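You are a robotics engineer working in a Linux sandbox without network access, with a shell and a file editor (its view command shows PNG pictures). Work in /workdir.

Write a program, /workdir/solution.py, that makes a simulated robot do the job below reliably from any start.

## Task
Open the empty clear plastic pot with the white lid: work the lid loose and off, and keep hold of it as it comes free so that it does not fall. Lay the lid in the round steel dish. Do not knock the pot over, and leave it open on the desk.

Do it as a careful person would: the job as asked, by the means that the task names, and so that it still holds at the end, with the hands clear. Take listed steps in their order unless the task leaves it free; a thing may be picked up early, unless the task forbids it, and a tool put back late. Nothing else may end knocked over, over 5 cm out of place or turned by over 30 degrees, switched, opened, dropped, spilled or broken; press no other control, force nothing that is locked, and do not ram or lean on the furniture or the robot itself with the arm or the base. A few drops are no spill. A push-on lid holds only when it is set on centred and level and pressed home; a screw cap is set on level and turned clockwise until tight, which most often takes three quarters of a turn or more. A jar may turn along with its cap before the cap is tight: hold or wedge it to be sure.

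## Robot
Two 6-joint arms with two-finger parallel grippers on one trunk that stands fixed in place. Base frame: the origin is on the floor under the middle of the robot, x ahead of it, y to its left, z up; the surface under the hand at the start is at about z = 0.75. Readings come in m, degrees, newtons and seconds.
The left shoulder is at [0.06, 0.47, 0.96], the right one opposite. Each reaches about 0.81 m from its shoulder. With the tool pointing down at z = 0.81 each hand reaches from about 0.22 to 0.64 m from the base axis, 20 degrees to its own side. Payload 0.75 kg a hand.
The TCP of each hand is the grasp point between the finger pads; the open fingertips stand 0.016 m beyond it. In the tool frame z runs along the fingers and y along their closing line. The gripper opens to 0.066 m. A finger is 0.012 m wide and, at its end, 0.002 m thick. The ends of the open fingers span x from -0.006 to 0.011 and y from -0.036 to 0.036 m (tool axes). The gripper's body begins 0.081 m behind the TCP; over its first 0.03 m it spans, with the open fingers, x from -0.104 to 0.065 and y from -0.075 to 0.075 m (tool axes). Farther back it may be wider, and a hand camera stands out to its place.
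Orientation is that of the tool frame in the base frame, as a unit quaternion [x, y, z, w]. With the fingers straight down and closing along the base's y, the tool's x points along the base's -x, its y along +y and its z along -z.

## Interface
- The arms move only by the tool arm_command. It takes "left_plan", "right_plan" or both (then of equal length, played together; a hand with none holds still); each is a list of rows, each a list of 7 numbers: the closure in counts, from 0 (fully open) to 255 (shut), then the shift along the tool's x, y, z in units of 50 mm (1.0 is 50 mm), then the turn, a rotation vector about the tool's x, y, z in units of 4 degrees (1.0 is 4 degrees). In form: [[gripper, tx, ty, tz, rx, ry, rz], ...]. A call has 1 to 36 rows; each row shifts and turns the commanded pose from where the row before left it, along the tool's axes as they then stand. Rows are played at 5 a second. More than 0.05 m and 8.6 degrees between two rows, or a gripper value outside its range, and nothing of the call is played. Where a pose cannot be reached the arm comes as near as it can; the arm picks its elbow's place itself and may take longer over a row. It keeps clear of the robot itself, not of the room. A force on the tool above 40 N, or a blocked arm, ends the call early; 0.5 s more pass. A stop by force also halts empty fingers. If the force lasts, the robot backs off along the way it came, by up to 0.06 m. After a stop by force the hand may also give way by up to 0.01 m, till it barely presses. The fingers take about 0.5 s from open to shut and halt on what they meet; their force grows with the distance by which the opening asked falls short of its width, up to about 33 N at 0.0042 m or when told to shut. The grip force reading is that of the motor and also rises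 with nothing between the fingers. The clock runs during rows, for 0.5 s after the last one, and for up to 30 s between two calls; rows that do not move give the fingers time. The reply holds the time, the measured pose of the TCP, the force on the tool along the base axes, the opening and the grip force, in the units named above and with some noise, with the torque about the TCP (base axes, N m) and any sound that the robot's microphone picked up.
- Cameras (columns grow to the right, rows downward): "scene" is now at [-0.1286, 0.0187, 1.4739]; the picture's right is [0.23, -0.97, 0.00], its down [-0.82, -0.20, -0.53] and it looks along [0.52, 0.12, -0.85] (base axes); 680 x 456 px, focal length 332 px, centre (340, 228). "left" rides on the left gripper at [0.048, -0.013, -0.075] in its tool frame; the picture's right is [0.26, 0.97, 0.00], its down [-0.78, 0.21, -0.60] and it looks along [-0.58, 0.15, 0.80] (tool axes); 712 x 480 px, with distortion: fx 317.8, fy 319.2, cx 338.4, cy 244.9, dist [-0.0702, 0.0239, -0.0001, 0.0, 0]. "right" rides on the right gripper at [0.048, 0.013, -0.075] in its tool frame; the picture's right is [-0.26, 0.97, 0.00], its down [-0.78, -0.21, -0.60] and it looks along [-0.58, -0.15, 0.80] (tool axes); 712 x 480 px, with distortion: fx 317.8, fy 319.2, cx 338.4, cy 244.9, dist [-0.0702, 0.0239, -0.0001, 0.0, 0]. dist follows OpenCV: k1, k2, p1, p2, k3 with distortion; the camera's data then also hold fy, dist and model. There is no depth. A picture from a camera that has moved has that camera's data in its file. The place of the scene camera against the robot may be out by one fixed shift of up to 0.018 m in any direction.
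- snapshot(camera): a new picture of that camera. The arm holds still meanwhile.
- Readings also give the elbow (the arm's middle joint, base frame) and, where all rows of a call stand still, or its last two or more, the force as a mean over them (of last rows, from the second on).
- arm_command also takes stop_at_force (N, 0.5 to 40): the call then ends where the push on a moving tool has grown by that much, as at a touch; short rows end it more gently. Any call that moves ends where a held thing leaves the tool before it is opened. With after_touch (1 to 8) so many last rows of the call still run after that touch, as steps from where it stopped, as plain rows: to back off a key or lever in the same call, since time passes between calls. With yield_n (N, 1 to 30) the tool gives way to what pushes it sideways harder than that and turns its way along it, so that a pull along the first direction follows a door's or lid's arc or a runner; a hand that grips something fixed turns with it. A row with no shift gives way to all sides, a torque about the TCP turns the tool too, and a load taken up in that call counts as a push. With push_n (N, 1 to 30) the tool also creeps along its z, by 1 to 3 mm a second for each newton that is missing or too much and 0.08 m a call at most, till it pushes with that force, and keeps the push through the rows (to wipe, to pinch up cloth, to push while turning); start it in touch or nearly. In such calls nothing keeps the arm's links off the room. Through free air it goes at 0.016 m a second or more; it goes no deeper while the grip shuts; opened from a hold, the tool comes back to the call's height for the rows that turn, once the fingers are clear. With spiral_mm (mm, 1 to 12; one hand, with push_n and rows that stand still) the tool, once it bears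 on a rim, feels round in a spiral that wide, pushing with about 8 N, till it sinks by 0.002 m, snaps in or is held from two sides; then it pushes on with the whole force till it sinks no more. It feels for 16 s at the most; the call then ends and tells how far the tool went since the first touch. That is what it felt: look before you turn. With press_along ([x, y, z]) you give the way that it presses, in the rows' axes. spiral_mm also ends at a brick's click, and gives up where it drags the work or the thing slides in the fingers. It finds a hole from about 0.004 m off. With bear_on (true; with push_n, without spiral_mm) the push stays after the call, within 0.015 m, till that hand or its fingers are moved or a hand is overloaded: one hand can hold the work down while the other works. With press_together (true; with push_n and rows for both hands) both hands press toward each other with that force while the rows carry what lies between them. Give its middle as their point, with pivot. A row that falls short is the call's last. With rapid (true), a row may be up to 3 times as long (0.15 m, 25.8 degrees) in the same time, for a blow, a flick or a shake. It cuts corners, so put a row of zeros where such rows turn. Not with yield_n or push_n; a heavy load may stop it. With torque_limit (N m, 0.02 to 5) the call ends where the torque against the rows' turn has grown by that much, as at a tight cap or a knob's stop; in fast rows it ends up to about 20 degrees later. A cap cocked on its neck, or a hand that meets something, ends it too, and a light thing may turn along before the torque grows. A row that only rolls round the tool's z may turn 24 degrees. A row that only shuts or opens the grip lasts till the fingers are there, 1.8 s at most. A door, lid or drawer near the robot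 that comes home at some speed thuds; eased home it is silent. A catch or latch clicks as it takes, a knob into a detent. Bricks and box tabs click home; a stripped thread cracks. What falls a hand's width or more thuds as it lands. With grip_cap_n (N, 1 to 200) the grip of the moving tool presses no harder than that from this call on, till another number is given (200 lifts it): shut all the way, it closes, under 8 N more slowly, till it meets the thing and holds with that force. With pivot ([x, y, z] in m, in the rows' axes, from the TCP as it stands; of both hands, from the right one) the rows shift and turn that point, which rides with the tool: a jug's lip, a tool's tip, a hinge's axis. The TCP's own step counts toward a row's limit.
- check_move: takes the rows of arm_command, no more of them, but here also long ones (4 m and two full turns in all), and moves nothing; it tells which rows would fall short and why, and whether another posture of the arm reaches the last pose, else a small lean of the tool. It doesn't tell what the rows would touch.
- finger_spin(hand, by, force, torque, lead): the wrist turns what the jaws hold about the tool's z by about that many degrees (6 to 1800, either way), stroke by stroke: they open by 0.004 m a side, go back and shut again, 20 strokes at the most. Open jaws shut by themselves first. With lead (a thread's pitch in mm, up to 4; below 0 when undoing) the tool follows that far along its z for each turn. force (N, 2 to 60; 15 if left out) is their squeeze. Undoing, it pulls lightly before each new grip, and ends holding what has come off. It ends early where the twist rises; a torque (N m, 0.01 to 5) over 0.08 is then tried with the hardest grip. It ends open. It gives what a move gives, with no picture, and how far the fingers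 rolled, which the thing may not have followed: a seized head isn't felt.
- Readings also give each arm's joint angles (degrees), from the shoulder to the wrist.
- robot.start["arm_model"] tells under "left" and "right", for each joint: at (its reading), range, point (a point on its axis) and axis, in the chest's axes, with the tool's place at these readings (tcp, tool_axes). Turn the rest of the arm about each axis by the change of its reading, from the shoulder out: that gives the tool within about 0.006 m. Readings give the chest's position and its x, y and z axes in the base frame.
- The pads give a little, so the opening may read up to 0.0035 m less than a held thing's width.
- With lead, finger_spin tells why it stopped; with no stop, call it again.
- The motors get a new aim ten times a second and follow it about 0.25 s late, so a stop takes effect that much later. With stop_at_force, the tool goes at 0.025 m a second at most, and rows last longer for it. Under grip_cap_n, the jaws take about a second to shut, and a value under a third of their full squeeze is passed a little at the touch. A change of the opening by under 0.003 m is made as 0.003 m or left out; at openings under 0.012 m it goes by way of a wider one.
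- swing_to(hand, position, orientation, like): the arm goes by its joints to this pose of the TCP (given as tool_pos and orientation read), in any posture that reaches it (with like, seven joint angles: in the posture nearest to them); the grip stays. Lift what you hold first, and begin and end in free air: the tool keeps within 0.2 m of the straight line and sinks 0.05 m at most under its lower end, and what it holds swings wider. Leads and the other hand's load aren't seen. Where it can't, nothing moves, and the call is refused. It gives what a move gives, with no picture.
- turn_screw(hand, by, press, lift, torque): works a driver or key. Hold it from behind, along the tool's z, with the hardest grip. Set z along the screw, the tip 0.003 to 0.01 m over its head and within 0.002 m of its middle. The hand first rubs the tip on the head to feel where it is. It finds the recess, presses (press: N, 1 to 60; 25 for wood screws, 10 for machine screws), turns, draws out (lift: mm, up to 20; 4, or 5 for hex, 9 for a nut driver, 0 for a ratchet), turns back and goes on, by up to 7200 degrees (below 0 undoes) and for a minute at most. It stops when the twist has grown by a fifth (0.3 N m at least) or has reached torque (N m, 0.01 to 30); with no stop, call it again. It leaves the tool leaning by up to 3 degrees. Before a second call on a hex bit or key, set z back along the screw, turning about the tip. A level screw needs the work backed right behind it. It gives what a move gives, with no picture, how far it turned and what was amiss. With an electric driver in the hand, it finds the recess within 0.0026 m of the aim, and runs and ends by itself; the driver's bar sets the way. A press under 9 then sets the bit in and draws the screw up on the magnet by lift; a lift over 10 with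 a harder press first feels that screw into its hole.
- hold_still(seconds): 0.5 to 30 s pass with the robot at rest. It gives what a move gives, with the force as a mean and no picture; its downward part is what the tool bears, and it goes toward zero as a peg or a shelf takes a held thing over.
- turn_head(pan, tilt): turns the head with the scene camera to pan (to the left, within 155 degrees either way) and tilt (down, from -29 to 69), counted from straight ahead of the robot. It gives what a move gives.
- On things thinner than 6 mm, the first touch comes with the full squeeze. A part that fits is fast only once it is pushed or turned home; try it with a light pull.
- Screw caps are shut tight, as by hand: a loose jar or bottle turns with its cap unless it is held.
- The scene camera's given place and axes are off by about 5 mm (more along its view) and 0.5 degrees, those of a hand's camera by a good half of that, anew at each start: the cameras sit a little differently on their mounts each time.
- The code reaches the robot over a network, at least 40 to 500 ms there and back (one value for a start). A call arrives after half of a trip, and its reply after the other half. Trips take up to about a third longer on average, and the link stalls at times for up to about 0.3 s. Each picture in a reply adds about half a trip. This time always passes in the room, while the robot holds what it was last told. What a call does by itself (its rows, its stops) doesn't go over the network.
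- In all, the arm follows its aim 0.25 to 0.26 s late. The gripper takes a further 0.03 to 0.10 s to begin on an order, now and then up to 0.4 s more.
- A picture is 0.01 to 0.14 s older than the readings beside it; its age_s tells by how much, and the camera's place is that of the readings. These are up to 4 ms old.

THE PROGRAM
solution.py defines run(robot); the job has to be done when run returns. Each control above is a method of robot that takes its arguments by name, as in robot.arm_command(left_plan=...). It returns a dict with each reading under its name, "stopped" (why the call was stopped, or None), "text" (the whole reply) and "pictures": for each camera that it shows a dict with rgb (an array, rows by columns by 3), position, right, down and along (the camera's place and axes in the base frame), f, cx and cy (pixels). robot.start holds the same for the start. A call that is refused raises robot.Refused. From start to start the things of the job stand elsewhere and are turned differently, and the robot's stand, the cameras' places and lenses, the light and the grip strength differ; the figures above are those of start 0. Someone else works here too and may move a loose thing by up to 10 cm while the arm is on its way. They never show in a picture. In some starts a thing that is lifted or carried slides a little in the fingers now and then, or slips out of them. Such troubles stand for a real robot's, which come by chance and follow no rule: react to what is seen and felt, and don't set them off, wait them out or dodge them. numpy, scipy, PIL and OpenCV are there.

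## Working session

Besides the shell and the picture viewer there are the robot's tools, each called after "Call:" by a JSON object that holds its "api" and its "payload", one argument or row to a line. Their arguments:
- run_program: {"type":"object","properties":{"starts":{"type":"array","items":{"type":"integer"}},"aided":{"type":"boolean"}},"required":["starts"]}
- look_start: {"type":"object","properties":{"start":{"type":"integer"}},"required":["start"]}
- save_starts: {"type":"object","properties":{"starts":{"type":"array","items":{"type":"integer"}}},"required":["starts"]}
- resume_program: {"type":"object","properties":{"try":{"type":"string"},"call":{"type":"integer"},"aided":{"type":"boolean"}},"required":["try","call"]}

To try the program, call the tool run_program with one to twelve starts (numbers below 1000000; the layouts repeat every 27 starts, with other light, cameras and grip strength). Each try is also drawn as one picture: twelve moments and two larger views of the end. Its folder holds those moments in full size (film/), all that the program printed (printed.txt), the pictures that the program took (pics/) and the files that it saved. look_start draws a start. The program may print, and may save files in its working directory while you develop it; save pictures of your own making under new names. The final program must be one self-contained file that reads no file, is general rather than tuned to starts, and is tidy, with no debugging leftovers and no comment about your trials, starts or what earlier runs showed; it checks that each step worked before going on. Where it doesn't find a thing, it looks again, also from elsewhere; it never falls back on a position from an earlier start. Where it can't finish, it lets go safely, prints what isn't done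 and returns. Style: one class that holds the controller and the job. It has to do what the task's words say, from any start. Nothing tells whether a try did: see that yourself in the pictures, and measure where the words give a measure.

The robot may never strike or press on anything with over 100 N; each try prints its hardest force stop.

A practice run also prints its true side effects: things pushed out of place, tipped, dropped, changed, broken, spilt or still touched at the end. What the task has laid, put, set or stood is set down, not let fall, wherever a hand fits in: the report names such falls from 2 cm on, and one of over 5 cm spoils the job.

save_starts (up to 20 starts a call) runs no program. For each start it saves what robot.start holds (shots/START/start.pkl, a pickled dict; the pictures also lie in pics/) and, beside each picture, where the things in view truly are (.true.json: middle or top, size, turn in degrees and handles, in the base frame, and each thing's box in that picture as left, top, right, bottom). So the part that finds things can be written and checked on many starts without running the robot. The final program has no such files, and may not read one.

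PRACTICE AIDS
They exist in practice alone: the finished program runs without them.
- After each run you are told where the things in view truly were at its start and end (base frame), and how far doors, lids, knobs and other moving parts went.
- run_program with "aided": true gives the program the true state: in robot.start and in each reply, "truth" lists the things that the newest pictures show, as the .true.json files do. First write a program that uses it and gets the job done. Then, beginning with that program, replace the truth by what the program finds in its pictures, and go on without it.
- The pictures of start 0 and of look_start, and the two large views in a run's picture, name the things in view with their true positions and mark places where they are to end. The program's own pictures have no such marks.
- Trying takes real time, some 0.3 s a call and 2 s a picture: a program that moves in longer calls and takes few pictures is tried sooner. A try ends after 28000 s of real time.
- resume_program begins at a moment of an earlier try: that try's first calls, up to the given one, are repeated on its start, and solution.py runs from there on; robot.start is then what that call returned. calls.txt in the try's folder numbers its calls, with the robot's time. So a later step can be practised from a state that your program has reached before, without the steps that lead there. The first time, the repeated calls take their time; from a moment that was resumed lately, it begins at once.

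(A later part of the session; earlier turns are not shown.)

Call:
{"api": "run_program", "payload": {
  "starts": [282656,32252,667579,223509,958123,513915,63868,230651,625806,546195,848450,652300]
}}

```text
start 282656: the program ran to its end; ended at 116 s after 66 calls; force stops 0; side effects: none; picture: runs/026_start282656/film.png
truly, at the start (base frame, m): cotton bud pot middle [0.568, 0.243, 0.791], turned 14.0 degrees; dish top [0.429, -0.045, 0.764], turned 14.0 degrees; steel parts dish middle [0.429, -0.045, 0.771], turned 14.0 degrees; bud pot lid middle [0.568, 0.243, 0.831], turned 14.0 degrees; dust brush middle [0.642, 0.286, 0.755], turned -79.0 degrees; screwdriver bit middle [0.657, 0.023, 0.759], turned to 0.0 degrees (shut 0.0, open 360.0); tighten key middle [0.665, 0.076, 0.77], slid to -0.0 (shut 0.0, open 0.002); red solid state drive middle [0.7, -0.065, 0.753], turned 104.0 degrees; electric screwdriver middle [0.671, 0.109, 0.759], turned -99.0 degrees; spare memory module middle [0.705, 0.39, 0.752], turned -109.0 degrees; returned memory module middle [0.685, 0.455, 0.752], turned -76.0 degrees; paste spreader middle [0.725, 0.27, 0.754], turned -106.0 degrees
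truly, at the end (base frame, m): cotton bud pot middle [0.571, 0.242, 0.791], turned 14.0 degrees; dish top [0.429, -0.045, 0.764], turned 14.0 degrees; short flex cable middle [0.471, -0.478, 0.84], turned to -0.0 degrees (shut -60.0, open 60.0); aerial lead middle [0.456, -0.48, 0.83], turned to -0.1 degrees (shut -60.0, open 60.0); upper memory module middle [0.485, -0.519, 0.846], turned -95.0 degrees; dust brush middle [0.642, 0.286, 0.755], turned -79.0 degrees; lower memory module middle [0.484, -0.529, 0.843], turned -95.0 degrees; returned memory module middle [0.685, 0.455, 0.752], turned -76.0 degrees; spare memory module middle [0.705, 0.39, 0.752], turned -109.0 degrees; wide flex cable middle [0.444, -0.608, 0.843], turned to 0.0 degrees (shut -60.0, open 60.0); mainboard middle [0.516, -0.55, 0.801], turned -95.0 degrees; bud pot lid middle [0.427, -0.043, 0.768], turned -23.0 degrees; power supply middle [0.603, -0.404, 0.775], turned -137.0 degrees; steel parts dish middle [0.429, -0.045, 0.771], turned 14.0 degrees; paste spreader middle [0.725, 0.27, 0.754], turned -106.0 degrees; electric screwdriver middle [0.671, 0.109, 0.759], turned -99.0 degrees
truly, parts that move: screwdriver bit turns from 0 (shut) to 360 (open) degrees: 0 at the start, 0 to 0 on the way, 0 at the end; tighten key slides from 0 (shut) to 2 (open) mm: -0 at the start, -0 to -0 on the way, -0 at the end; short flex cable turns from -60 (shut) to 60 (open) degrees: -0 at the start, -0 to -0 on the way, -0 at the end; aerial lead turns from -60 (shut) to 60 (open) degrees: -0.1 at the start, -0.1 to -0.1 on the way, -0.1 at the end; upper front memory clip turns from 0 (shut) to 10 (open) degrees: 0 at the start, 0 to 0 on the way, 0 at the end; lower front memory clip turns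 from 0 (shut) to 10 (open) degrees: 0 at the start, 0 to 0 on the way, 0 at the end; brass cooler screw turns from 0 (shut) to 1080 (open) degrees: 0 at the start, 0 to 0 on the way, 0 at the end; wide flex cable turns from -60 (shut) to 60 (open) degrees: 0 at the start, 0 to 0 on the way, 0 at the end
Done: the lid lies in the dish and the pot stands open.

start 32252: the program ran to its end; ended at 110 s after 66 calls; force stops 0; side effects: none; picture: runs/026_start32252/film.png
truly, at the start (base frame, m): cotton bud pot middle [0.513, 0.148, 0.791], turned 91.0 degrees; dish top [0.479, -0.152, 0.764], turned 160.0 degrees; bud pot lid middle [0.513, 0.148, 0.831], turned 91.0 degrees; steel parts dish middle [0.479, -0.152, 0.771], turned 160.0 degrees; screwdriver bit middle [0.657, -0.077, 0.759], turned to 0.0 degrees (shut 0.0, open 360.0); tighten key middle [0.665, -0.024, 0.77], slid to -0.0 (shut 0.0, open 0.002); unscrew key middle [0.669, -0.003, 0.77], slid to -0.0 (shut 0.0, open 0.002); dust brush middle [0.642, 0.186, 0.755], turned -79.0 degrees; electric screwdriver middle [0.671, 0.009, 0.759], turned -99.0 degrees; red solid state drive middle [0.7, -0.165, 0.753], turned 104.0 degrees
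truly, at the end (base frame, m): cotton bud pot middle [0.517, 0.146, 0.791], turned 90.0 degrees; dish top [0.479, -0.152, 0.764], turned 160.0 degrees; bud pot lid middle [0.481, -0.159, 0.768], turned 60.0 degrees; steel parts dish middle [0.479, -0.152, 0.771], turned 160.0 degrees; returned memory module middle [0.685, 0.355, 0.752], turned -76.0 degrees; short flex cable middle [0.471, -0.578, 0.84], turned to -0.0 degrees (shut -60.0, open 60.0); dust brush middle [0.642, 0.186, 0.755], turned -79.0 degrees; spare memory module middle [0.705, 0.29, 0.752], turned -109.0 degrees; upper memory module middle [0.485, -0.619, 0.846], turned -95.0 degrees; lower memory module middle [0.484, -0.629, 0.843], turned -95.0 degrees; paste spreader middle [0.725, 0.17, 0.754], turned -106.0 degrees; power supply middle [0.603, -0.504, 0.775], turned -137.0 degrees; long flex cable middle [0.418, -0.682, 0.833], turned to 0.1 degrees (shut -60.0, open 60.0); mainboard middle [0.516, -0.65, 0.801], turned -95.0 degrees
truly, parts that move: screwdriver bit turns from 0 (shut) to 360 (open) degrees: 0 at the start, 0 to 0 on the way, 0 at the end; tighten key slides from 0 (shut) to 2 (open) mm: -0 at the start, -0 to -0 on the way, -0 at the end; unscrew key slides from 0 (shut) to 2 (open) mm: -0 at the start, -0 to -0 on the way, -0 at the end; short flex cable turns from -60 (shut) to 60 (open) degrees: -0 at the start, -0 to -0 on the way, -0 at the end; aerial lead turns from -60 (shut) to 60 (open) degrees: -0.1 at the start, -0.1 to -0.1 on the way, -0.1 at the end; upper front memory clip turns from 0 (shut) to 10 (open) degrees: 0 at the start, 0 to 0 on the way, 0 at the end; lower front memory clip turns from 0 (shut) to 10 (open) degrees: 0 at the start, 0 to 0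 on the way, 0 at the end; brass cooler screw turns from 0 (shut) to 1080 (open) degrees: 0 at the start, 0 to 0 on the way, 0 at the end
Done: the lid lies in the dish and the pot stands open.

start 667579: the program ran to its end; ended at 104 s after 68 calls; force stops 0; side effects: none; picture: runs/026_start667579/film.png
truly, at the start (base frame, m): cotton bud pot middle [0.454, 0.116, 0.791], turned 19.0 degrees; dish top [0.464, -0.091, 0.764], turned -167.0 degrees; bud pot lid middle [0.454, 0.116, 0.831], turned 19.0 degrees; steel parts dish middle [0.464, -0.091, 0.771], turned -167.0 degrees
truly, at the end (base frame, m): cotton bud pot middle [0.457, 0.114, 0.791], turned 19.0 degrees; dish top [0.464, -0.091, 0.764], turned -167.0 degrees; dust brush middle [0.642, 0.236, 0.755], turned -79.0 degrees; returned memory module middle [0.685, 0.405, 0.752], turned -76.0 degrees; upper memory module middle [0.485, -0.569, 0.846], turned -95.0 degrees; bud pot lid middle [0.468, -0.099, 0.768], turned -1.0 degrees; spare memory module middle [0.705, 0.34, 0.752], turned -109.0 degrees; steel parts dish middle [0.464, -0.091, 0.771], turned -167.0 degrees; paste spreader middle [0.725, 0.22, 0.754], turned -106.0 degrees; power supply middle [0.603, -0.454, 0.775], turned -137.0 degrees; mainboard middle [0.516, -0.6, 0.801], turned -95.0 degrees; electric screwdriver middle [0.671, 0.059, 0.759], turned -99.0 degrees; unscrew key middle [0.669, 0.047, 0.77], slid to -0.0 (shut 0.0, open 0.002)
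truly, parts that move: long flex cable turns from -60 (shut) to 60 (open) degrees: 0.1 at the start, 0.1 to 0.1 on the way, 0.1 at the end; unscrew key slides from 0 (shut) to 2 (open) mm: -0 at the start, -0 to -0 on the way, -0 at the end; tighten key slides from 0 (shut) to 2 (open) mm: -0 at the start, -0 to -0 on the way, -0 at the end; screwdriver bit turns from 0 (shut) to 360 (open) degrees: 0 at the start, 0 to 0 on the way, 0 at the end; test key slides from 0 (shut) to 2 (open) mm: -0 at the start, -0 to -0 on the way, -0 at the end; short flex cable turns from -60 (shut) to 60 (open) degrees: -0 at the start, -0 to -0 on the way, -0 at the end; control key slides from 0 (shut) to 3 (open) mm: -0 at the start, -0 to -0 on the way, -0 at the end; shift key slides from 0 (shut) to 3 (open) mm: -0 at the start, -0 to -0 on the way, -0 at the end
Done: the lid lies in the dish and the pot stands open.

start 223509: the program ran to its end; ended at 107 s after 56 calls; force stops 0; side effects: none; picture: runs/026_start223509/film.png
truly, at the start (base frame, m): cotton bud pot middle [0.405, 0.09, 0.791], turned -69.0 degrees; dish top [0.364, -0.09, 0.764], turned 107.0 degrees; bud pot lid middle [0.405, 0.09, 0.831], turned -69.0 degrees; steel parts dish middle [0.364, -0.09, 0.771], turned 107.0 degrees; dust brush middle [0.592, 0.186, 0.755], turned -79.0 degrees; screwdriver bit middle [0.607, -0.077, 0.759], turned to 0.0 degrees (shut 0.0, open 360.0); tighten key middle [0.615, -0.024, 0.77], slid to -0.0 (shut 0.0, open 0.002); unscrew key middle [0.619, -0.003, 0.77], slid to -0.0 (shut 0.0, open 0.002); electric screwdriver middle [0.621, 0.009, 0.759], turned -99.0 degrees; red solid state drive middle [0.65, -0.165, 0.753], turned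 104.0 degrees; paste spreader middle [0.675, 0.17, 0.754], turned -106.0 degrees; spare memory module middle [0.655, 0.29, 0.752], turned -109.0 degrees
truly, at the end (base frame, m): cotton bud pot middle [0.412, 0.088, 0.791], turned -64.0 degrees; dish top [0.364, -0.09, 0.764], turned 107.0 degrees; returned memory module middle [0.635, 0.355, 0.752], turned -76.0 degrees; bud pot lid middle [0.358, -0.095, 0.768], turned -52.0 degrees; dust brush middle [0.592, 0.186, 0.755], turned -79.0 degrees; steel parts dish middle [0.364, -0.09, 0.771], turned 107.0 degrees; spare memory module middle [0.655, 0.29, 0.752], turned -109.0 degrees; upper memory module middle [0.435, -0.619, 0.846], turned -95.0 degrees; lower memory module middle [0.434, -0.629, 0.843], turned -95.0 degrees; power supply middle [0.553, -0.504, 0.775], turned -137.0 degrees; paste spreader middle [0.675, 0.17, 0.754], turned -106.0 degrees; control key middle [0.685, -0.316, 0.77], slid to -0.0 (shut 0.0, open 0.003); menu key middle [0.687, -0.34, 0.77], slid to -0.0 (shut 0.0, open 0.003); red solid state drive middle [0.65, -0.165, 0.753], turned 104.0 degrees; alt key middle [0.688, -0.364, 0.77], slid to -0.0 (shut 0.0, open 0.003); mainboard middle [0.466, -0.65, 0.801], turned -95.0 degrees
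truly, parts that move: screwdriver bit turns from 0 (shut) to 360 (open) degrees: 0 at the start, 0 to 0 on the way, 0 at the end; tighten key slides from 0 (shut) to 2 (open) mm: -0 at the start, -0 to -0 on the way, -0 at the end; unscrew key slides from 0 (shut) to 2 (open) mm: -0 at the start, -0 to -0 on the way, -0 at the end; short flex cable turns from -60 (shut) to 60 (open) degrees: -0 at the start, -0 to -0 on the way, -0 at the end; aerial lead turns from -60 (shut) to 60 (open) degrees: -0.1 at the start, -0.1 to -0.1 on the way, -0.1 at the end; upper rear memory clip turns from 0 (shut) to 10 (open) degrees: 0 at the start, 0 to 0 on the way, 0 at the end; control key slides from 0 (shut) to 3 (open) mm: -0 at the start, -0 to -0 on the way, -0 at the end; menu key slides from 0 (shut) to 3 (open) mm: -0 at the start, -0 to -0 on the way, -0 at the end
Done: the lid lies in the dish and the pot stands open.

start 958123: the program ran to its end; ended at 112 s after 59 calls; force stops 0; side effects: none; picture: runs/026_start958123/film.png
truly, at the start (base frame, m): cotton bud pot middle [0.424, 0.022, 0.791], turned 53.0 degrees; dish top [0.477, -0.154, 0.764], turned -145.0 degrees; bud pot lid middle [0.424, 0.022, 0.831], turned 53.0 degrees; steel parts dish middle [0.477, -0.154, 0.771], turned -145.0 degrees; dust brush middle [0.592, 0.186, 0.755], turned -79.0 degrees; unscrew key middle [0.619, -0.003, 0.77], slid to -0.0 (shut 0.0, open 0.002); tighten key middle [0.615, -0.024, 0.77], slid to -0.0 (shut 0.0, open 0.002); electric screwdriver middle [0.621, 0.009, 0.759], turned -99.0 degrees; red solid state drive middle [0.65, -0.165, 0.753], turned 104.0 degrees; short flex cable middle [0.421, -0.578, 0.84], turned to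 -0.0 degrees (shut -60.0, open 60.0); aerial lead middle [0.406, -0.58, 0.83], turned to -0.1 degrees (shut -60.0, open 60.0); paste spreader middle [0.675, 0.17, 0.754], turned -106.0 degrees; control key middle [0.685, -0.316, 0.77], slid to -0.0 (shut 0.0, open 0.003); power supply middle [0.553, -0.504, 0.775], turned -137.0 degrees; menu key middle [0.687, -0.34, 0.77], slid to -0.0 (shut 0.0, open 0.003); spare memory module middle [0.655, 0.29, 0.752], turned -109.0 degrees
truly, at the end (base frame, m): cotton bud pot middle [0.43, 0.018, 0.791], turned 53.0 degrees; dish top [0.477, -0.154, 0.764], turned -145.0 degrees; bud pot lid middle [0.475, -0.153, 0.768], turned 54.0 degrees; returned memory module middle [0.635, 0.355, 0.752], turned -76.0 degrees; steel parts dish middle [0.477, -0.154, 0.771], turned -145.0 degrees; dust brush middle [0.592, 0.186, 0.755], turned -79.0 degrees; spare memory module middle [0.655, 0.29, 0.752], turned -109.0 degrees; upper memory module middle [0.435, -0.619, 0.846], turned -95.0 degrees; power supply middle [0.553, -0.504, 0.775], turned -137.0 degrees; lower memory module middle [0.434, -0.629, 0.843], turned -95.0 degrees; paste spreader middle [0.675, 0.17, 0.754], turned -106.0 degrees; control key middle [0.685, -0.316, 0.77], slid to -0.0 (shut 0.0, open 0.003); menu key middle [0.687, -0.34, 0.77], slid to -0.0 (shut 0.0, open 0.003); red solid state drive middle [0.65, -0.165, 0.753], turned 104.0 degrees; alt key middle [0.688, -0.364, 0.77], slid to -0.0 (shut 0.0, open 0.003); mainboard middle [0.466, -0.65, 0.801], turned -95.0 degrees
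truly, parts that move: unscrew key slides from 0 (shut) to 2 (open) mm: -0 at the start, -0 to -0 on the way, -0 at the end; tighten key slides from 0 (shut) to 2 (open) mm: -0 at the start, -0 to -0 on the way, -0 at the end; short flex cable turns from -60 (shut) to 60 (open) degrees: -0 at the start, -0 to -0 on the way, -0 at the end; aerial lead turns from -60 (shut) to 60 (open) degrees: -0.1 at the start, -0.1 to -0.1 on the way, -0.1 at the end; control key slides from 0 (shut) to 3 (open) mm: -0 at the start, -0 to -0 on the way, -0 at the end; menu key slides from 0 (shut) to 3 (open) mm: -0 at the start, -0 to -0 on the way, -0 at the end; upper front memory clip turns from 0 (shut) to 10 (open) degrees: 0 at the start, 0 to 0 on the way, 0 at the end; lower front memory clip turns from 0 (shut) to 10 (open) degrees: 0 at the start, 0 to 0 on the way, 0 at the end
Done: the lid lies in the dish and the pot stands open.

start 513915: the program ran to its end; ended at 105 s after 66 calls; force stops 0; side effects: none; picture: runs/026_start513915/film.png
truly, at the start (base frame, m): cotton bud pot middle [0.344, 0.205, 0.791], turned -58.0 degrees; dish top [0.403, -0.141, 0.764], turned -171.0 degrees; bud pot lid middle [0.344, 0.205, 0.831], turned -58.0 degrees; steel parts dish middle [0.403, -0.141, 0.771], turned -171.0 degrees; screwdriver bit middle [0.607, -0.027, 0.759], turned to 0.0 degrees (shut 0.0, open 360.0); dust brush middle [0.592, 0.236, 0.755], turned -79.0 degrees; tighten key middle [0.615, 0.026, 0.77], slid to -0.0 (shut 0.0, open 0.002); electric screwdriver middle [0.621, 0.059, 0.759], turned -99.0 degrees; returned memory module middle [0.635, 0.405, 0.752], turned -76.0 degrees; spare memory module middle [0.655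, 0.34, 0.752], turned -109.0 degrees; red solid state drive middle [0.65, -0.115, 0.753], turned 104.0 degrees; paste spreader middle [0.675, 0.22, 0.754], turned -106.0 degrees
truly, at the end (base frame, m): cotton bud pot middle [0.349, 0.205, 0.791], turned -58.0 degrees; dish top [0.403, -0.141, 0.764], turned -171.0 degrees; dust brush middle [0.592, 0.236, 0.755], turned -79.0 degrees; bud pot lid middle [0.403, -0.139, 0.768], turned -77.0 degrees; steel parts dish middle [0.403, -0.141, 0.771], turned -171.0 degrees; returned memory module middle [0.635, 0.405, 0.752], turned -76.0 degrees; spare memory module middle [0.655, 0.34, 0.752], turned -109.0 degrees; upper memory module middle [0.435, -0.569, 0.846], turned -95.0 degrees; lower memory module middle [0.434, -0.579, 0.843], turned -95.0 degrees; paste spreader middle [0.675, 0.22, 0.754], turned -106.0 degrees; power supply middle [0.553, -0.454, 0.775], turned -137.0 degrees; long flex cable middle [0.368, -0.632, 0.833], turned to 0.1 degrees (shut -60.0, open 60.0); mainboard middle [0.466, -0.6, 0.801], turned -95.0 degrees; electric screwdriver middle [0.621, 0.059, 0.759], turned -99.0 degrees; wide flex cable middle [0.394, -0.658, 0.843], turned to 0.0 degrees (shut -60.0, open 60.0); unscrew key middle [0.619, 0.047, 0.77], slid to -0.0 (shut 0.0, open 0.002)
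truly, parts that move: screwdriver bit turns from 0 (shut) to 360 (open) degrees: 0 at the start, 0 to 0 on the way, 0 at the end; tighten key slides from 0 (shut) to 2 (open) mm: -0 at the start, -0 to -0 on the way, -0 at the end; short flex cable turns from -60 (shut) to 60 (open) degrees: -0 at the start, -0 to -0 on the way, -0 at the end; aerial lead turns from -60 (shut) to 60 (open) degrees: -0.1 at the start, -0.1 to -0.1 on the way, -0.1 at the end; upper rear memory clip turns from 0 (shut) to 10 (open) degrees: 0 at the start, 0 to 0 on the way, 0 at the end; wide flex cable turns from -60 (shut) to 60 (open) degrees: 0 at the start, 0 to 0 on the way, 0 at the end; menu key slides from 0 (shut) to 3 (open) mm: -0 at the start, -0 to -0 on the way, -0 at the end; long flex cable turns from -60 (shut) to 60 (open) degrees: 0.1 at the start, 0.1 to 0.1 on the way, 0.1 at the end
Done: the lid lies in the dish and the pot stands open.

start 63868: the program ran to its end; ended at 130 s after 68 calls; force stops 0; side effects: none; picture: runs/026_start63868/film.png
truly, at the start (base frame, m): cotton bud pot middle [0.363, 0.134, 0.791], turned -149.0 degrees; dish top [0.422, 0.0, 0.764], turned 90.0 degrees; bud pot lid middle [0.363, 0.134, 0.831], turned -149.0 degrees; steel parts dish middle [0.422, 0.0, 0.771], turned 90.0 degrees; dust brush middle [0.592, 0.286, 0.755], turned -79.0 degrees; spare memory module middle [0.655, 0.39, 0.752], turned -109.0 degrees; returned memory module middle [0.635, 0.455, 0.752], turned -76.0 degrees; paste spreader middle [0.675, 0.27, 0.754], turned -106.0 degrees; electric screwdriver middle [0.621, 0.109, 0.759], turned -99.0 degrees; unscrew key middle [0.619, 0.097, 0.77], slid to -0.0 (shut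 0.0, open 0.002); tighten key middle [0.615, 0.076, 0.77], slid to -0.0 (shut 0.0, open 0.002); screwdriver bit middle [0.607, 0.023, 0.759], turned to 0.0 degrees (shut 0.0, open 360.0)
truly, at the end (base frame, m): cotton bud pot middle [0.368, 0.134, 0.791], turned -145.0 degrees; dish top [0.422, 0.0, 0.764], turned 90.0 degrees; dust brush middle [0.592, 0.286, 0.755], turned -79.0 degrees; upper memory module middle [0.435, -0.519, 0.846], turned -95.0 degrees; lower memory module middle [0.434, -0.529, 0.843], turned -95.0 degrees; spare memory module middle [0.655, 0.39, 0.752], turned -109.0 degrees; returned memory module middle [0.635, 0.455, 0.752], turned -76.0 degrees; long flex cable middle [0.368, -0.582, 0.833], turned to 0.1 degrees (shut -60.0, open 60.0); paste spreader middle [0.675, 0.27, 0.754], turned -106.0 degrees; power supply middle [0.553, -0.404, 0.775], turned -137.0 degrees; mainboard middle [0.466, -0.55, 0.801], turned -95.0 degrees; wide flex cable middle [0.394, -0.608, 0.843], turned to 0.0 degrees (shut -60.0, open 60.0); electric screwdriver middle [0.621, 0.109, 0.759], turned -99.0 degrees; unscrew key middle [0.619, 0.097, 0.77], slid to -0.0 (shut 0.0, open 0.002); tighten key middle [0.615, 0.076, 0.77], slid to -0.0 (shut 0.0, open 0.002); steel parts dish middle [0.422, 0.0, 0.771], turned 90.0 degrees
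truly, parts that move: unscrew key slides from 0 (shut) to 2 (open) mm: -0 at the start, -0 to -0 on the way, -0 at the end; tighten key slides from 0 (shut) to 2 (open) mm: -0 at the start, -0 to -0 on the way, -0 at the end; screwdriver bit turns from 0 (shut) to 360 (open) degrees: 0 at the start, 0 to 0 on the way, 0 at the end; short flex cable turns from -60 (shut) to 60 (open) degrees: -0 at the start, -0 to -0 on the way, -0 at the end; aerial lead turns from -60 (shut) to 60 (open) degrees: -0.1 at the start, -0.1 to -0.1 on the way, -0.1 at the end; upper front memory clip turns from 0 (shut) to 10 (open) degrees: 0 at the start, 0 to 0 on the way, 0 at the end; lower front memory clip turns from 0 (shut) to 10 (open) degrees: 0 at the start, 0 to 0 on the way, 0 at the end; brass cooler screw turns from 0 (shut) to 1080 (open) degrees: 0 at the start, 0 to 0 on the way, 0 at the end
Done: the lid lies in the dish and the pot stands open.

start 230651: the program ran to its end; ended at 105 s after 65 calls; force stops 0; side effects: none; picture: runs/026_start230651/film.png
truly, at the start (base frame, m): cotton bud pot middle [0.475, 0.188, 0.791], turned -175.0 degrees; dish top [0.477, -0.096, 0.764], turned 93.0 degrees; bud pot lid middle [0.475, 0.188, 0.831], turned -175.0 degrees; steel parts dish middle [0.477, -0.096, 0.771], turned 93.0 degrees; dust brush middle [0.642, 0.286, 0.755], turned -79.0 degrees; unscrew key middle [0.669, 0.097, 0.77], slid to -0.0 (shut 0.0, open 0.002); tighten key middle [0.665, 0.076, 0.77], slid to -0.0 (shut 0.0, open 0.002); electric screwdriver middle [0.671, 0.109, 0.759], turned -99.0 degrees
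truly, at the end (base frame, m): cotton bud pot middle [0.479, 0.186, 0.791], turned -175.0 degrees; dish top [0.477, -0.096, 0.764], turned 93.0 degrees; upper memory module middle [0.485, -0.519, 0.846], turned -95.0 degrees; lower memory module middle [0.484, -0.529, 0.843], turned -95.0 degrees; dust brush middle [0.642, 0.286, 0.755], turned -79.0 degrees; bud pot lid middle [0.481, -0.1, 0.768], turned 155.0 degrees; steel parts dish middle [0.477, -0.096, 0.771], turned 93.0 degrees; mainboard middle [0.516, -0.55, 0.801], turned -95.0 degrees; returned memory module middle [0.685, 0.455, 0.752], turned -76.0 degrees; spare memory module middle [0.705, 0.39, 0.752], turned -109.0 degrees; power supply middle [0.603, -0.404, 0.775], turned -137.0 degrees; paste spreader middle [0.725, 0.27, 0.754], turned -106.0 degrees; electric screwdriver middle [0.671, 0.109, 0.759], turned -99.0 degrees; unscrew key middle [0.669, 0.097, 0.77], slid to -0.0 (shut 0.0, open 0.002); tighten key middle [0.665, 0.076, 0.77], slid to -0.0 (shut 0.0, open 0.002)
truly, parts that move: unscrew key slides from 0 (shut) to 2 (open) mm: -0 at the start, -0 to -0 on the way, -0 at the end; tighten key slides from 0 (shut) to 2 (open) mm: -0 at the start, -0 to -0 on the way, -0 at the end; long flex cable turns from -60 (shut) to 60 (open) degrees: 0.1 at the start, 0.1 to 0.1 on the way, 0.1 at the end; screwdriver bit turns from 0 (shut) to 360 (open) degrees: 0 at the start, 0 to 0 on the way, 0 at the end; short flex cable turns from -60 (shut) to 60 (open) degrees: -0 at the start, -0 to -0 on the way, -0 at the end; test key slides from 0 (shut) to 2 (open) mm: -0 at the start, -0 to -0 on the way, -0 at the end; control key slides from 0 (shut) to 3 (open) mm: -0 at the start,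 -0 to -0 on the way, -0 at the end; menu key slides from 0 (shut) to 3 (open) mm: -0 at the start, -0 to -0 on the way, -0 at the end
Done: the lid lies in the dish and the pot stands open.

start 625806: the program ran to its end; ended at 106 s after 65 calls; force stops 0; side effects: none; picture: runs/026_start625806/film.png
truly, at the start (base frame, m): cotton bud pot middle [0.434, 0.16, 0.791], turned -126.0 degrees; dish top [0.396, -0.06, 0.764], turned 78.0 degrees; steel parts dish middle [0.396, -0.06, 0.771], turned 78.0 degrees; bud pot lid middle [0.434, 0.16, 0.831], turned -126.0 degrees; screwdriver bit middle [0.607, 0.023, 0.759], turned to 0.0 degrees (shut 0.0, open 360.0); tighten key middle [0.615, 0.076, 0.77], slid to -0.0 (shut 0.0, open 0.002); unscrew key middle [0.619, 0.097, 0.77], slid to -0.0 (shut 0.0, open 0.002); red solid state drive middle [0.65, -0.065, 0.753], turned 104.0 degrees; electric screwdriver middle [0.621, 0.109, 0.759], turned -99.0 degrees; control key middle [0.685, -0.216, 0.77], slid to -0.0 (shut 0.0, open 0.003); menu key middle [0.687, -0.24, 0.77], slid to -0.0 (shut 0.0, open 0.003); shift key middle [0.705, -0.224, 0.771], slid to -0.0 (shut 0.0, open 0.003); alt key middle [0.688, -0.264, 0.77], slid to -0.0 (shut 0.0, open 0.003); short flex cable middle [0.421, -0.478, 0.84], turned to -0.0 degrees (shut -60.0, open 60.0)
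truly, at the end (base frame, m): cotton bud pot middle [0.438, 0.158, 0.791], turned -125.0 degrees; dish top [0.396, -0.06, 0.764], turned 78.0 degrees; upper memory module middle [0.435, -0.519, 0.846], turned -95.0 degrees; dust brush middle [0.592, 0.286, 0.755], turned -79.0 degrees; lower memory module middle [0.434, -0.529, 0.843], turned -95.0 degrees; spare memory module middle [0.655, 0.39, 0.752], turned -109.0 degrees; returned memory module middle [0.635, 0.455, 0.752], turned -76.0 degrees; power supply middle [0.553, -0.404, 0.775], turned -137.0 degrees; mainboard middle [0.466, -0.55, 0.801], turned -95.0 degrees; paste spreader middle [0.675, 0.27, 0.754], turned -106.0 degrees; bud pot lid middle [0.393, -0.061, 0.768], turned -146.0 degrees; wide flex cable middle [0.394, -0.608, 0.843], turned to 0.0 degrees (shut -60.0, open 60.0); steel parts dish middle [0.396, -0.06, 0.771], turned 78.0 degrees; electric screwdriver middle [0.621, 0.109, 0.759], turned -99.0 degrees; unscrew key middle [0.619, 0.097, 0.77], slid to -0.0 (shut 0.0, open 0.002); tighten key middle [0.615, 0.076, 0.77], slid to -0.0 (shut 0.0, open 0.002)
truly, parts that move: screwdriver bit turns from 0 (shut) to 360 (open) degrees: 0 at the start, 0 to 0 on the way, 0 at the end; tighten key slides from 0 (shut) to 2 (open) mm: -0 at the start, -0 to -0 on the way, -0 at the end; unscrew key slides from 0 (shut) to 2 (open) mm: -0 at the start, -0 to -0 on the way, -0 at the end; control key slides from 0 (shut) to 3 (open) mm: -0 at the start, -0 to -0 on the way, -0 at the end; menu key slides from 0 (shut) to 3 (open) mm: -0 at the start, -0 to -0 on the way, -0 at the end; shift key slides from 0 (shut) to 3 (open) mm: -0 at the start, -0 to -0 on the way, -0 at the end;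 alt key slides from 0 (shut) to 3 (open) mm: -0 at the start, -0 to -0 on the way, -0 at the end; short flex cable turns from -60 (shut) to 60 (open) degrees: -0 at the start, -0 to -0 on the way, -0 at the end
Done: the lid lies in the dish and the pot stands open.

start 546195: the program ran to its end; ended at 121 s after 66 calls; force stops 0; side effects: none; picture: runs/026_start546195/film.png
truly, at the start (base frame, m): cotton bud pot middle [0.361, 0.132, 0.791], turned 110.0 degrees; dish top [0.371, -0.093, 0.764], turned 104.0 degrees; steel parts dish middle [0.371, -0.093, 0.771], turned 104.0 degrees; bud pot lid middle [0.361, 0.132, 0.831], turned 110.0 degrees; red solid state drive middle [0.6, -0.065, 0.753], turned 104.0 degrees; dust brush middle [0.542, 0.286, 0.755], turned -79.0 degrees; short flex cable middle [0.371, -0.478, 0.84], turned to -0.0 degrees (shut -60.0, open 60.0); aerial lead middle [0.356, -0.48, 0.83], turned to -0.1 degrees (shut -60.0, open 60.0); control key middle [0.635, -0.216, 0.77], slid to -0.0 (shut 0.0, open 0.003); menu key middle [0.637, -0.24, 0.77], slid to -0.0 (shut 0.0, open 0.003); power supply middle [0.503, -0.404, 0.775], turned -137.0 degrees; alt key middle [0.638, -0.264, 0.77], slid to -0.0 (shut 0.0, open 0.003); shift key middle [0.655, -0.225, 0.771], slid to -0.0 (shut 0.0, open 0.003); upper front memory clip middle [0.349, -0.519, 0.846], turned to 0.0 degrees (shut 0.0, open 10.0); electric screwdriver middle [0.571, 0.109, 0.759], turned -99.0 degrees; z key middle [0.657, -0.255, 0.771], slid to -0.0 (shut 0.0, open 0.003)
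truly, at the end (base frame, m): cotton bud pot middle [0.364, 0.13, 0.791], turned 110.0 degrees; dish top [0.371, -0.093, 0.764], turned 104.0 degrees; short flex cable middle [0.371, -0.478, 0.84], turned to -0.0 degrees (shut -60.0, open 60.0); dust brush middle [0.542, 0.286, 0.755], turned -79.0 degrees; upper memory module middle [0.385, -0.519, 0.846], turned -95.0 degrees; lower memory module middle [0.384, -0.529, 0.843], turned -95.0 degrees; spare memory module middle [0.605, 0.39, 0.752], turned -109.0 degrees; returned memory module middle [0.585, 0.455, 0.752], turned -76.0 degrees; power supply middle [0.503, -0.404, 0.775], turned -137.0 degrees; paste spreader middle [0.625, 0.27, 0.754], turned -106.0 degrees; bud pot lid middle [0.367, -0.092, 0.768], turned 108.0 degrees; mainboard middle [0.416, -0.55, 0.801], turned -95.0 degrees; steel parts dish middle [0.371, -0.093, 0.771], turned 104.0 degrees; electric screwdriver middle [0.571, 0.109, 0.759], turned -99.0 degrees; wide flex cable middle [0.344, -0.608, 0.843], turned to 0.0 degrees (shut -60.0, open 60.0); unscrew key middle [0.569, 0.097, 0.77], slid to -0.0 (shut 0.0, open 0.002)
truly, parts that move: short flex cable turns from -60 (shut) to 60 (open) degrees: -0 at the start, -0 to -0 on the way, -0 at the end; aerial lead turns from -60 (shut) to 60 (open) degrees: -0.1 at the start, -0.1 to -0.1 on the way, -0.1 at the end; control key slides from 0 (shut) to 3 (open) mm: -0 at the start, -0 to -0 on the way, -0 at the end; menu key slides from 0 (shut) to 3 (open) mm: -0 at the start, -0 to -0 on the way, -0 at the end; alt key slides from 0 (shut) to 3 (open) mm: -0 at the start, -0 to -0 on the way, -0 at the end; shift key slides from 0 (shut) to 3 (open) mm: -0 at the start, -0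 to -0 on the way, -0 at the end; upper front memory clip turns from 0 (shut) to 10 (open) degrees: 0 at the start, 0 to 0 on the way, 0 at the end; z key slides from 0 (shut) to 3 (open) mm: -0 at the start, -0 to -0 on the way, -0 at the end
Done: the lid lies in the dish and the pot stands open.

start 848450: the program ran to its end; ended at 123 s after 66 calls; force stops 0; side effects: none; picture: runs/026_start848450/film.png
truly, at the start (base frame, m): cotton bud pot middle [0.497, 0.164, 0.791], turned 48.0 degrees; dish top [0.482, -0.018, 0.764], turned -88.0 degrees; bud pot lid middle [0.497, 0.164, 0.831], turned 48.0 degrees; steel parts dish middle [0.482, -0.018, 0.771], turned -88.0 degrees
truly, at the end (base frame, m): cotton bud pot middle [0.499, 0.161, 0.791], turned 48.0 degrees; dish top [0.482, -0.018, 0.764], turned -88.0 degrees; dust brush middle [0.592, 0.286, 0.755], turned -79.0 degrees; upper memory module middle [0.435, -0.519, 0.846], turned -95.0 degrees; lower memory module middle [0.434, -0.529, 0.843], turned -95.0 degrees; spare memory module middle [0.655, 0.39, 0.752], turned -109.0 degrees; returned memory module middle [0.635, 0.455, 0.752], turned -76.0 degrees; power supply middle [0.553, -0.404, 0.775], turned -137.0 degrees; paste spreader middle [0.675, 0.27, 0.754], turned -106.0 degrees; mainboard middle [0.466, -0.55, 0.801], turned -95.0 degrees; wide flex cable middle [0.394, -0.608, 0.843], turned to 0.0 degrees (shut -60.0, open 60.0); electric screwdriver middle [0.621, 0.109, 0.759], turned -99.0 degrees; unscrew key middle [0.619, 0.097, 0.77], slid to -0.0 (shut 0.0, open 0.002); tighten key middle [0.615, 0.076, 0.77], slid to -0.0 (shut 0.0, open 0.002); bud pot lid middle [0.484, -0.024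, 0.768], turned 17.0 degrees; steel parts dish middle [0.482, -0.018, 0.771], turned -88.0 degrees
truly, parts that move: short flex cable turns from -60 (shut) to 60 (open) degrees: -0 at the start, -0 to -0 on the way, -0 at the end; aerial lead turns from -60 (shut) to 60 (open) degrees: -0.1 at the start, -0.1 to -0.1 on the way, -0.1 at the end; upper front memory clip turns from 0 (shut) to 10 (open) degrees: 0 at the start, 0 to 0 on the way, 0 at the end; lower front memory clip turns from 0 (shut) to 10 (open) degrees: 0 at the start, 0 to 0 on the way, 0 at the end; brass cooler screw turns from 0 (shut) to 1080 (open) degrees: 0 at the start, 0 to 0 on the way, 0 at the end; copper cooler screw turns from 0 (shut) to 1080 (open) degrees: 0 at the start, 0 to 0 on the way, 0 at the end; long flex cable turns from -60 (shut) to 60 (open) degrees: 0.1 at the start, 0.1 to 0.1 on the way, 0.1 at the end; wide flex cable turns from -60 (shut) to 60 (open) degrees: 0 at the start, 0 to 0 on the way, 0 at the end
Done: the lid lies in the dish and the pot stands open.

start 652300: the program ran to its end; ended at 97 s after 61 calls; force stops 0; side effects: none; picture: runs/026_start652300/film.png
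truly, at the start (base frame, m): cotton bud pot middle [0.43, 0.062, 0.791], turned 168.0 degrees; dish top [0.354, -0.086, 0.764], turned 21.0 degrees; bud pot lid middle [0.43, 0.062, 0.831], turned 168.0 degrees; steel parts dish middle [0.354, -0.086, 0.771], turned 21.0 degrees; screwdriver bit middle [0.557, -0.077, 0.759], turned to 0.0 degrees (shut 0.0, open 360.0); red solid state drive middle [0.6, -0.165, 0.753], turned 104.0 degrees; dust brush middle [0.542, 0.186, 0.755], turned -79.0 degrees; electric screwdriver middle [0.571, 0.009, 0.759], turned -99.0 degrees; control key middle [0.635, -0.316, 0.77], slid to -0.0 (shut 0.0, open 0.003); menu key middle [0.637, -0.34, 0.77], slid to -0.0 (shut 0.0, open 0.003); shift key middle [0.655, -0.325, 0.771], slid to -0.0 (shut 0.0, open 0.003); alt key middle [0.638, -0.364, 0.77], slid to -0.0 (shut 0.0, open 0.003); caps key middle [0.674, -0.319, 0.773], slid to -0.0 (shut 0.0, open 0.003); z key middle [0.656, -0.355, 0.771], slid to -0.0 (shut 0.0, open 0.003); paste spreader middle [0.625, 0.17, 0.754], turned -106.0 degrees; a key middle [0.675, -0.345, 0.773], slid to -0.0 (shut 0.0, open 0.003)
truly, at the end (base frame, m): cotton bud pot middle [0.436, 0.058, 0.791], turned 169.0 degrees; dish top [0.354, -0.086, 0.764], turned 21.0 degrees; returned memory module middle [0.585, 0.355, 0.752], turned -76.0 degrees; spare memory module middle [0.605, 0.29, 0.752], turned -109.0 degrees; dust brush middle [0.542, 0.186, 0.755], turned -79.0 degrees; paste spreader middle [0.625, 0.17, 0.754], turned -106.0 degrees; bud pot lid middle [0.356, -0.079, 0.768], turned -168.0 degrees; steel parts dish middle [0.354, -0.086, 0.771], turned 21.0 degrees; power supply middle [0.503, -0.504, 0.775],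 turned -137.0 degrees; upper memory module middle [0.385, -0.619, 0.846], turned -95.0 degrees; lower memory module middle [0.384, -0.629, 0.843], turned -95.0 degrees; control key middle [0.635, -0.316, 0.77], slid to -0.0 (shut 0.0, open 0.003); menu key middle [0.637, -0.34, 0.77], slid to -0.0 (shut 0.0, open 0.003); paste pot lid middle [0.76, 0.32, 0.773], turned -90.0 degrees; alt key middle [0.638, -0.364, 0.77], slid to -0.0 (shut 0.0, open 0.003); red solid state drive middle [0.6, -0.165, 0.753], turned 104.0 degrees
truly, parts that move: screwdriver bit turns from 0 (shut) to 360 (open) degrees: 0 at the start, 0 to 0 on the way, 0 at the end; control key slides from 0 (shut) to 3 (open) mm: -0 at the start, -0 to -0 on the way, -0 at the end; menu key slides from 0 (shut) to 3 (open) mm: -0 at the start, -0 to -0 on the way, -0 at the end; shift key slides from 0 (shut) to 3 (open) mm: -0 at the start, -0 to -0 on the way, -0 at the end; alt key slides from 0 (shut) to 3 (open) mm: -0 at the start, -0 to -0 on the way, -0 at the end; caps key slides from 0 (shut) to 3 (open) mm: -0 at the start, -0 to -0 on the way, -0 at the end; z key slides from 0 (shut) to 3 (open) mm: -0 at the start, -0 to -0 on the way, -0 at the end; a key slides from 0 (shut) to 3 (open) mm: -0 at the start, -0 to -0 on the way, -0 at the end
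Done: the lid lies in the dish and the pot stands open.
```

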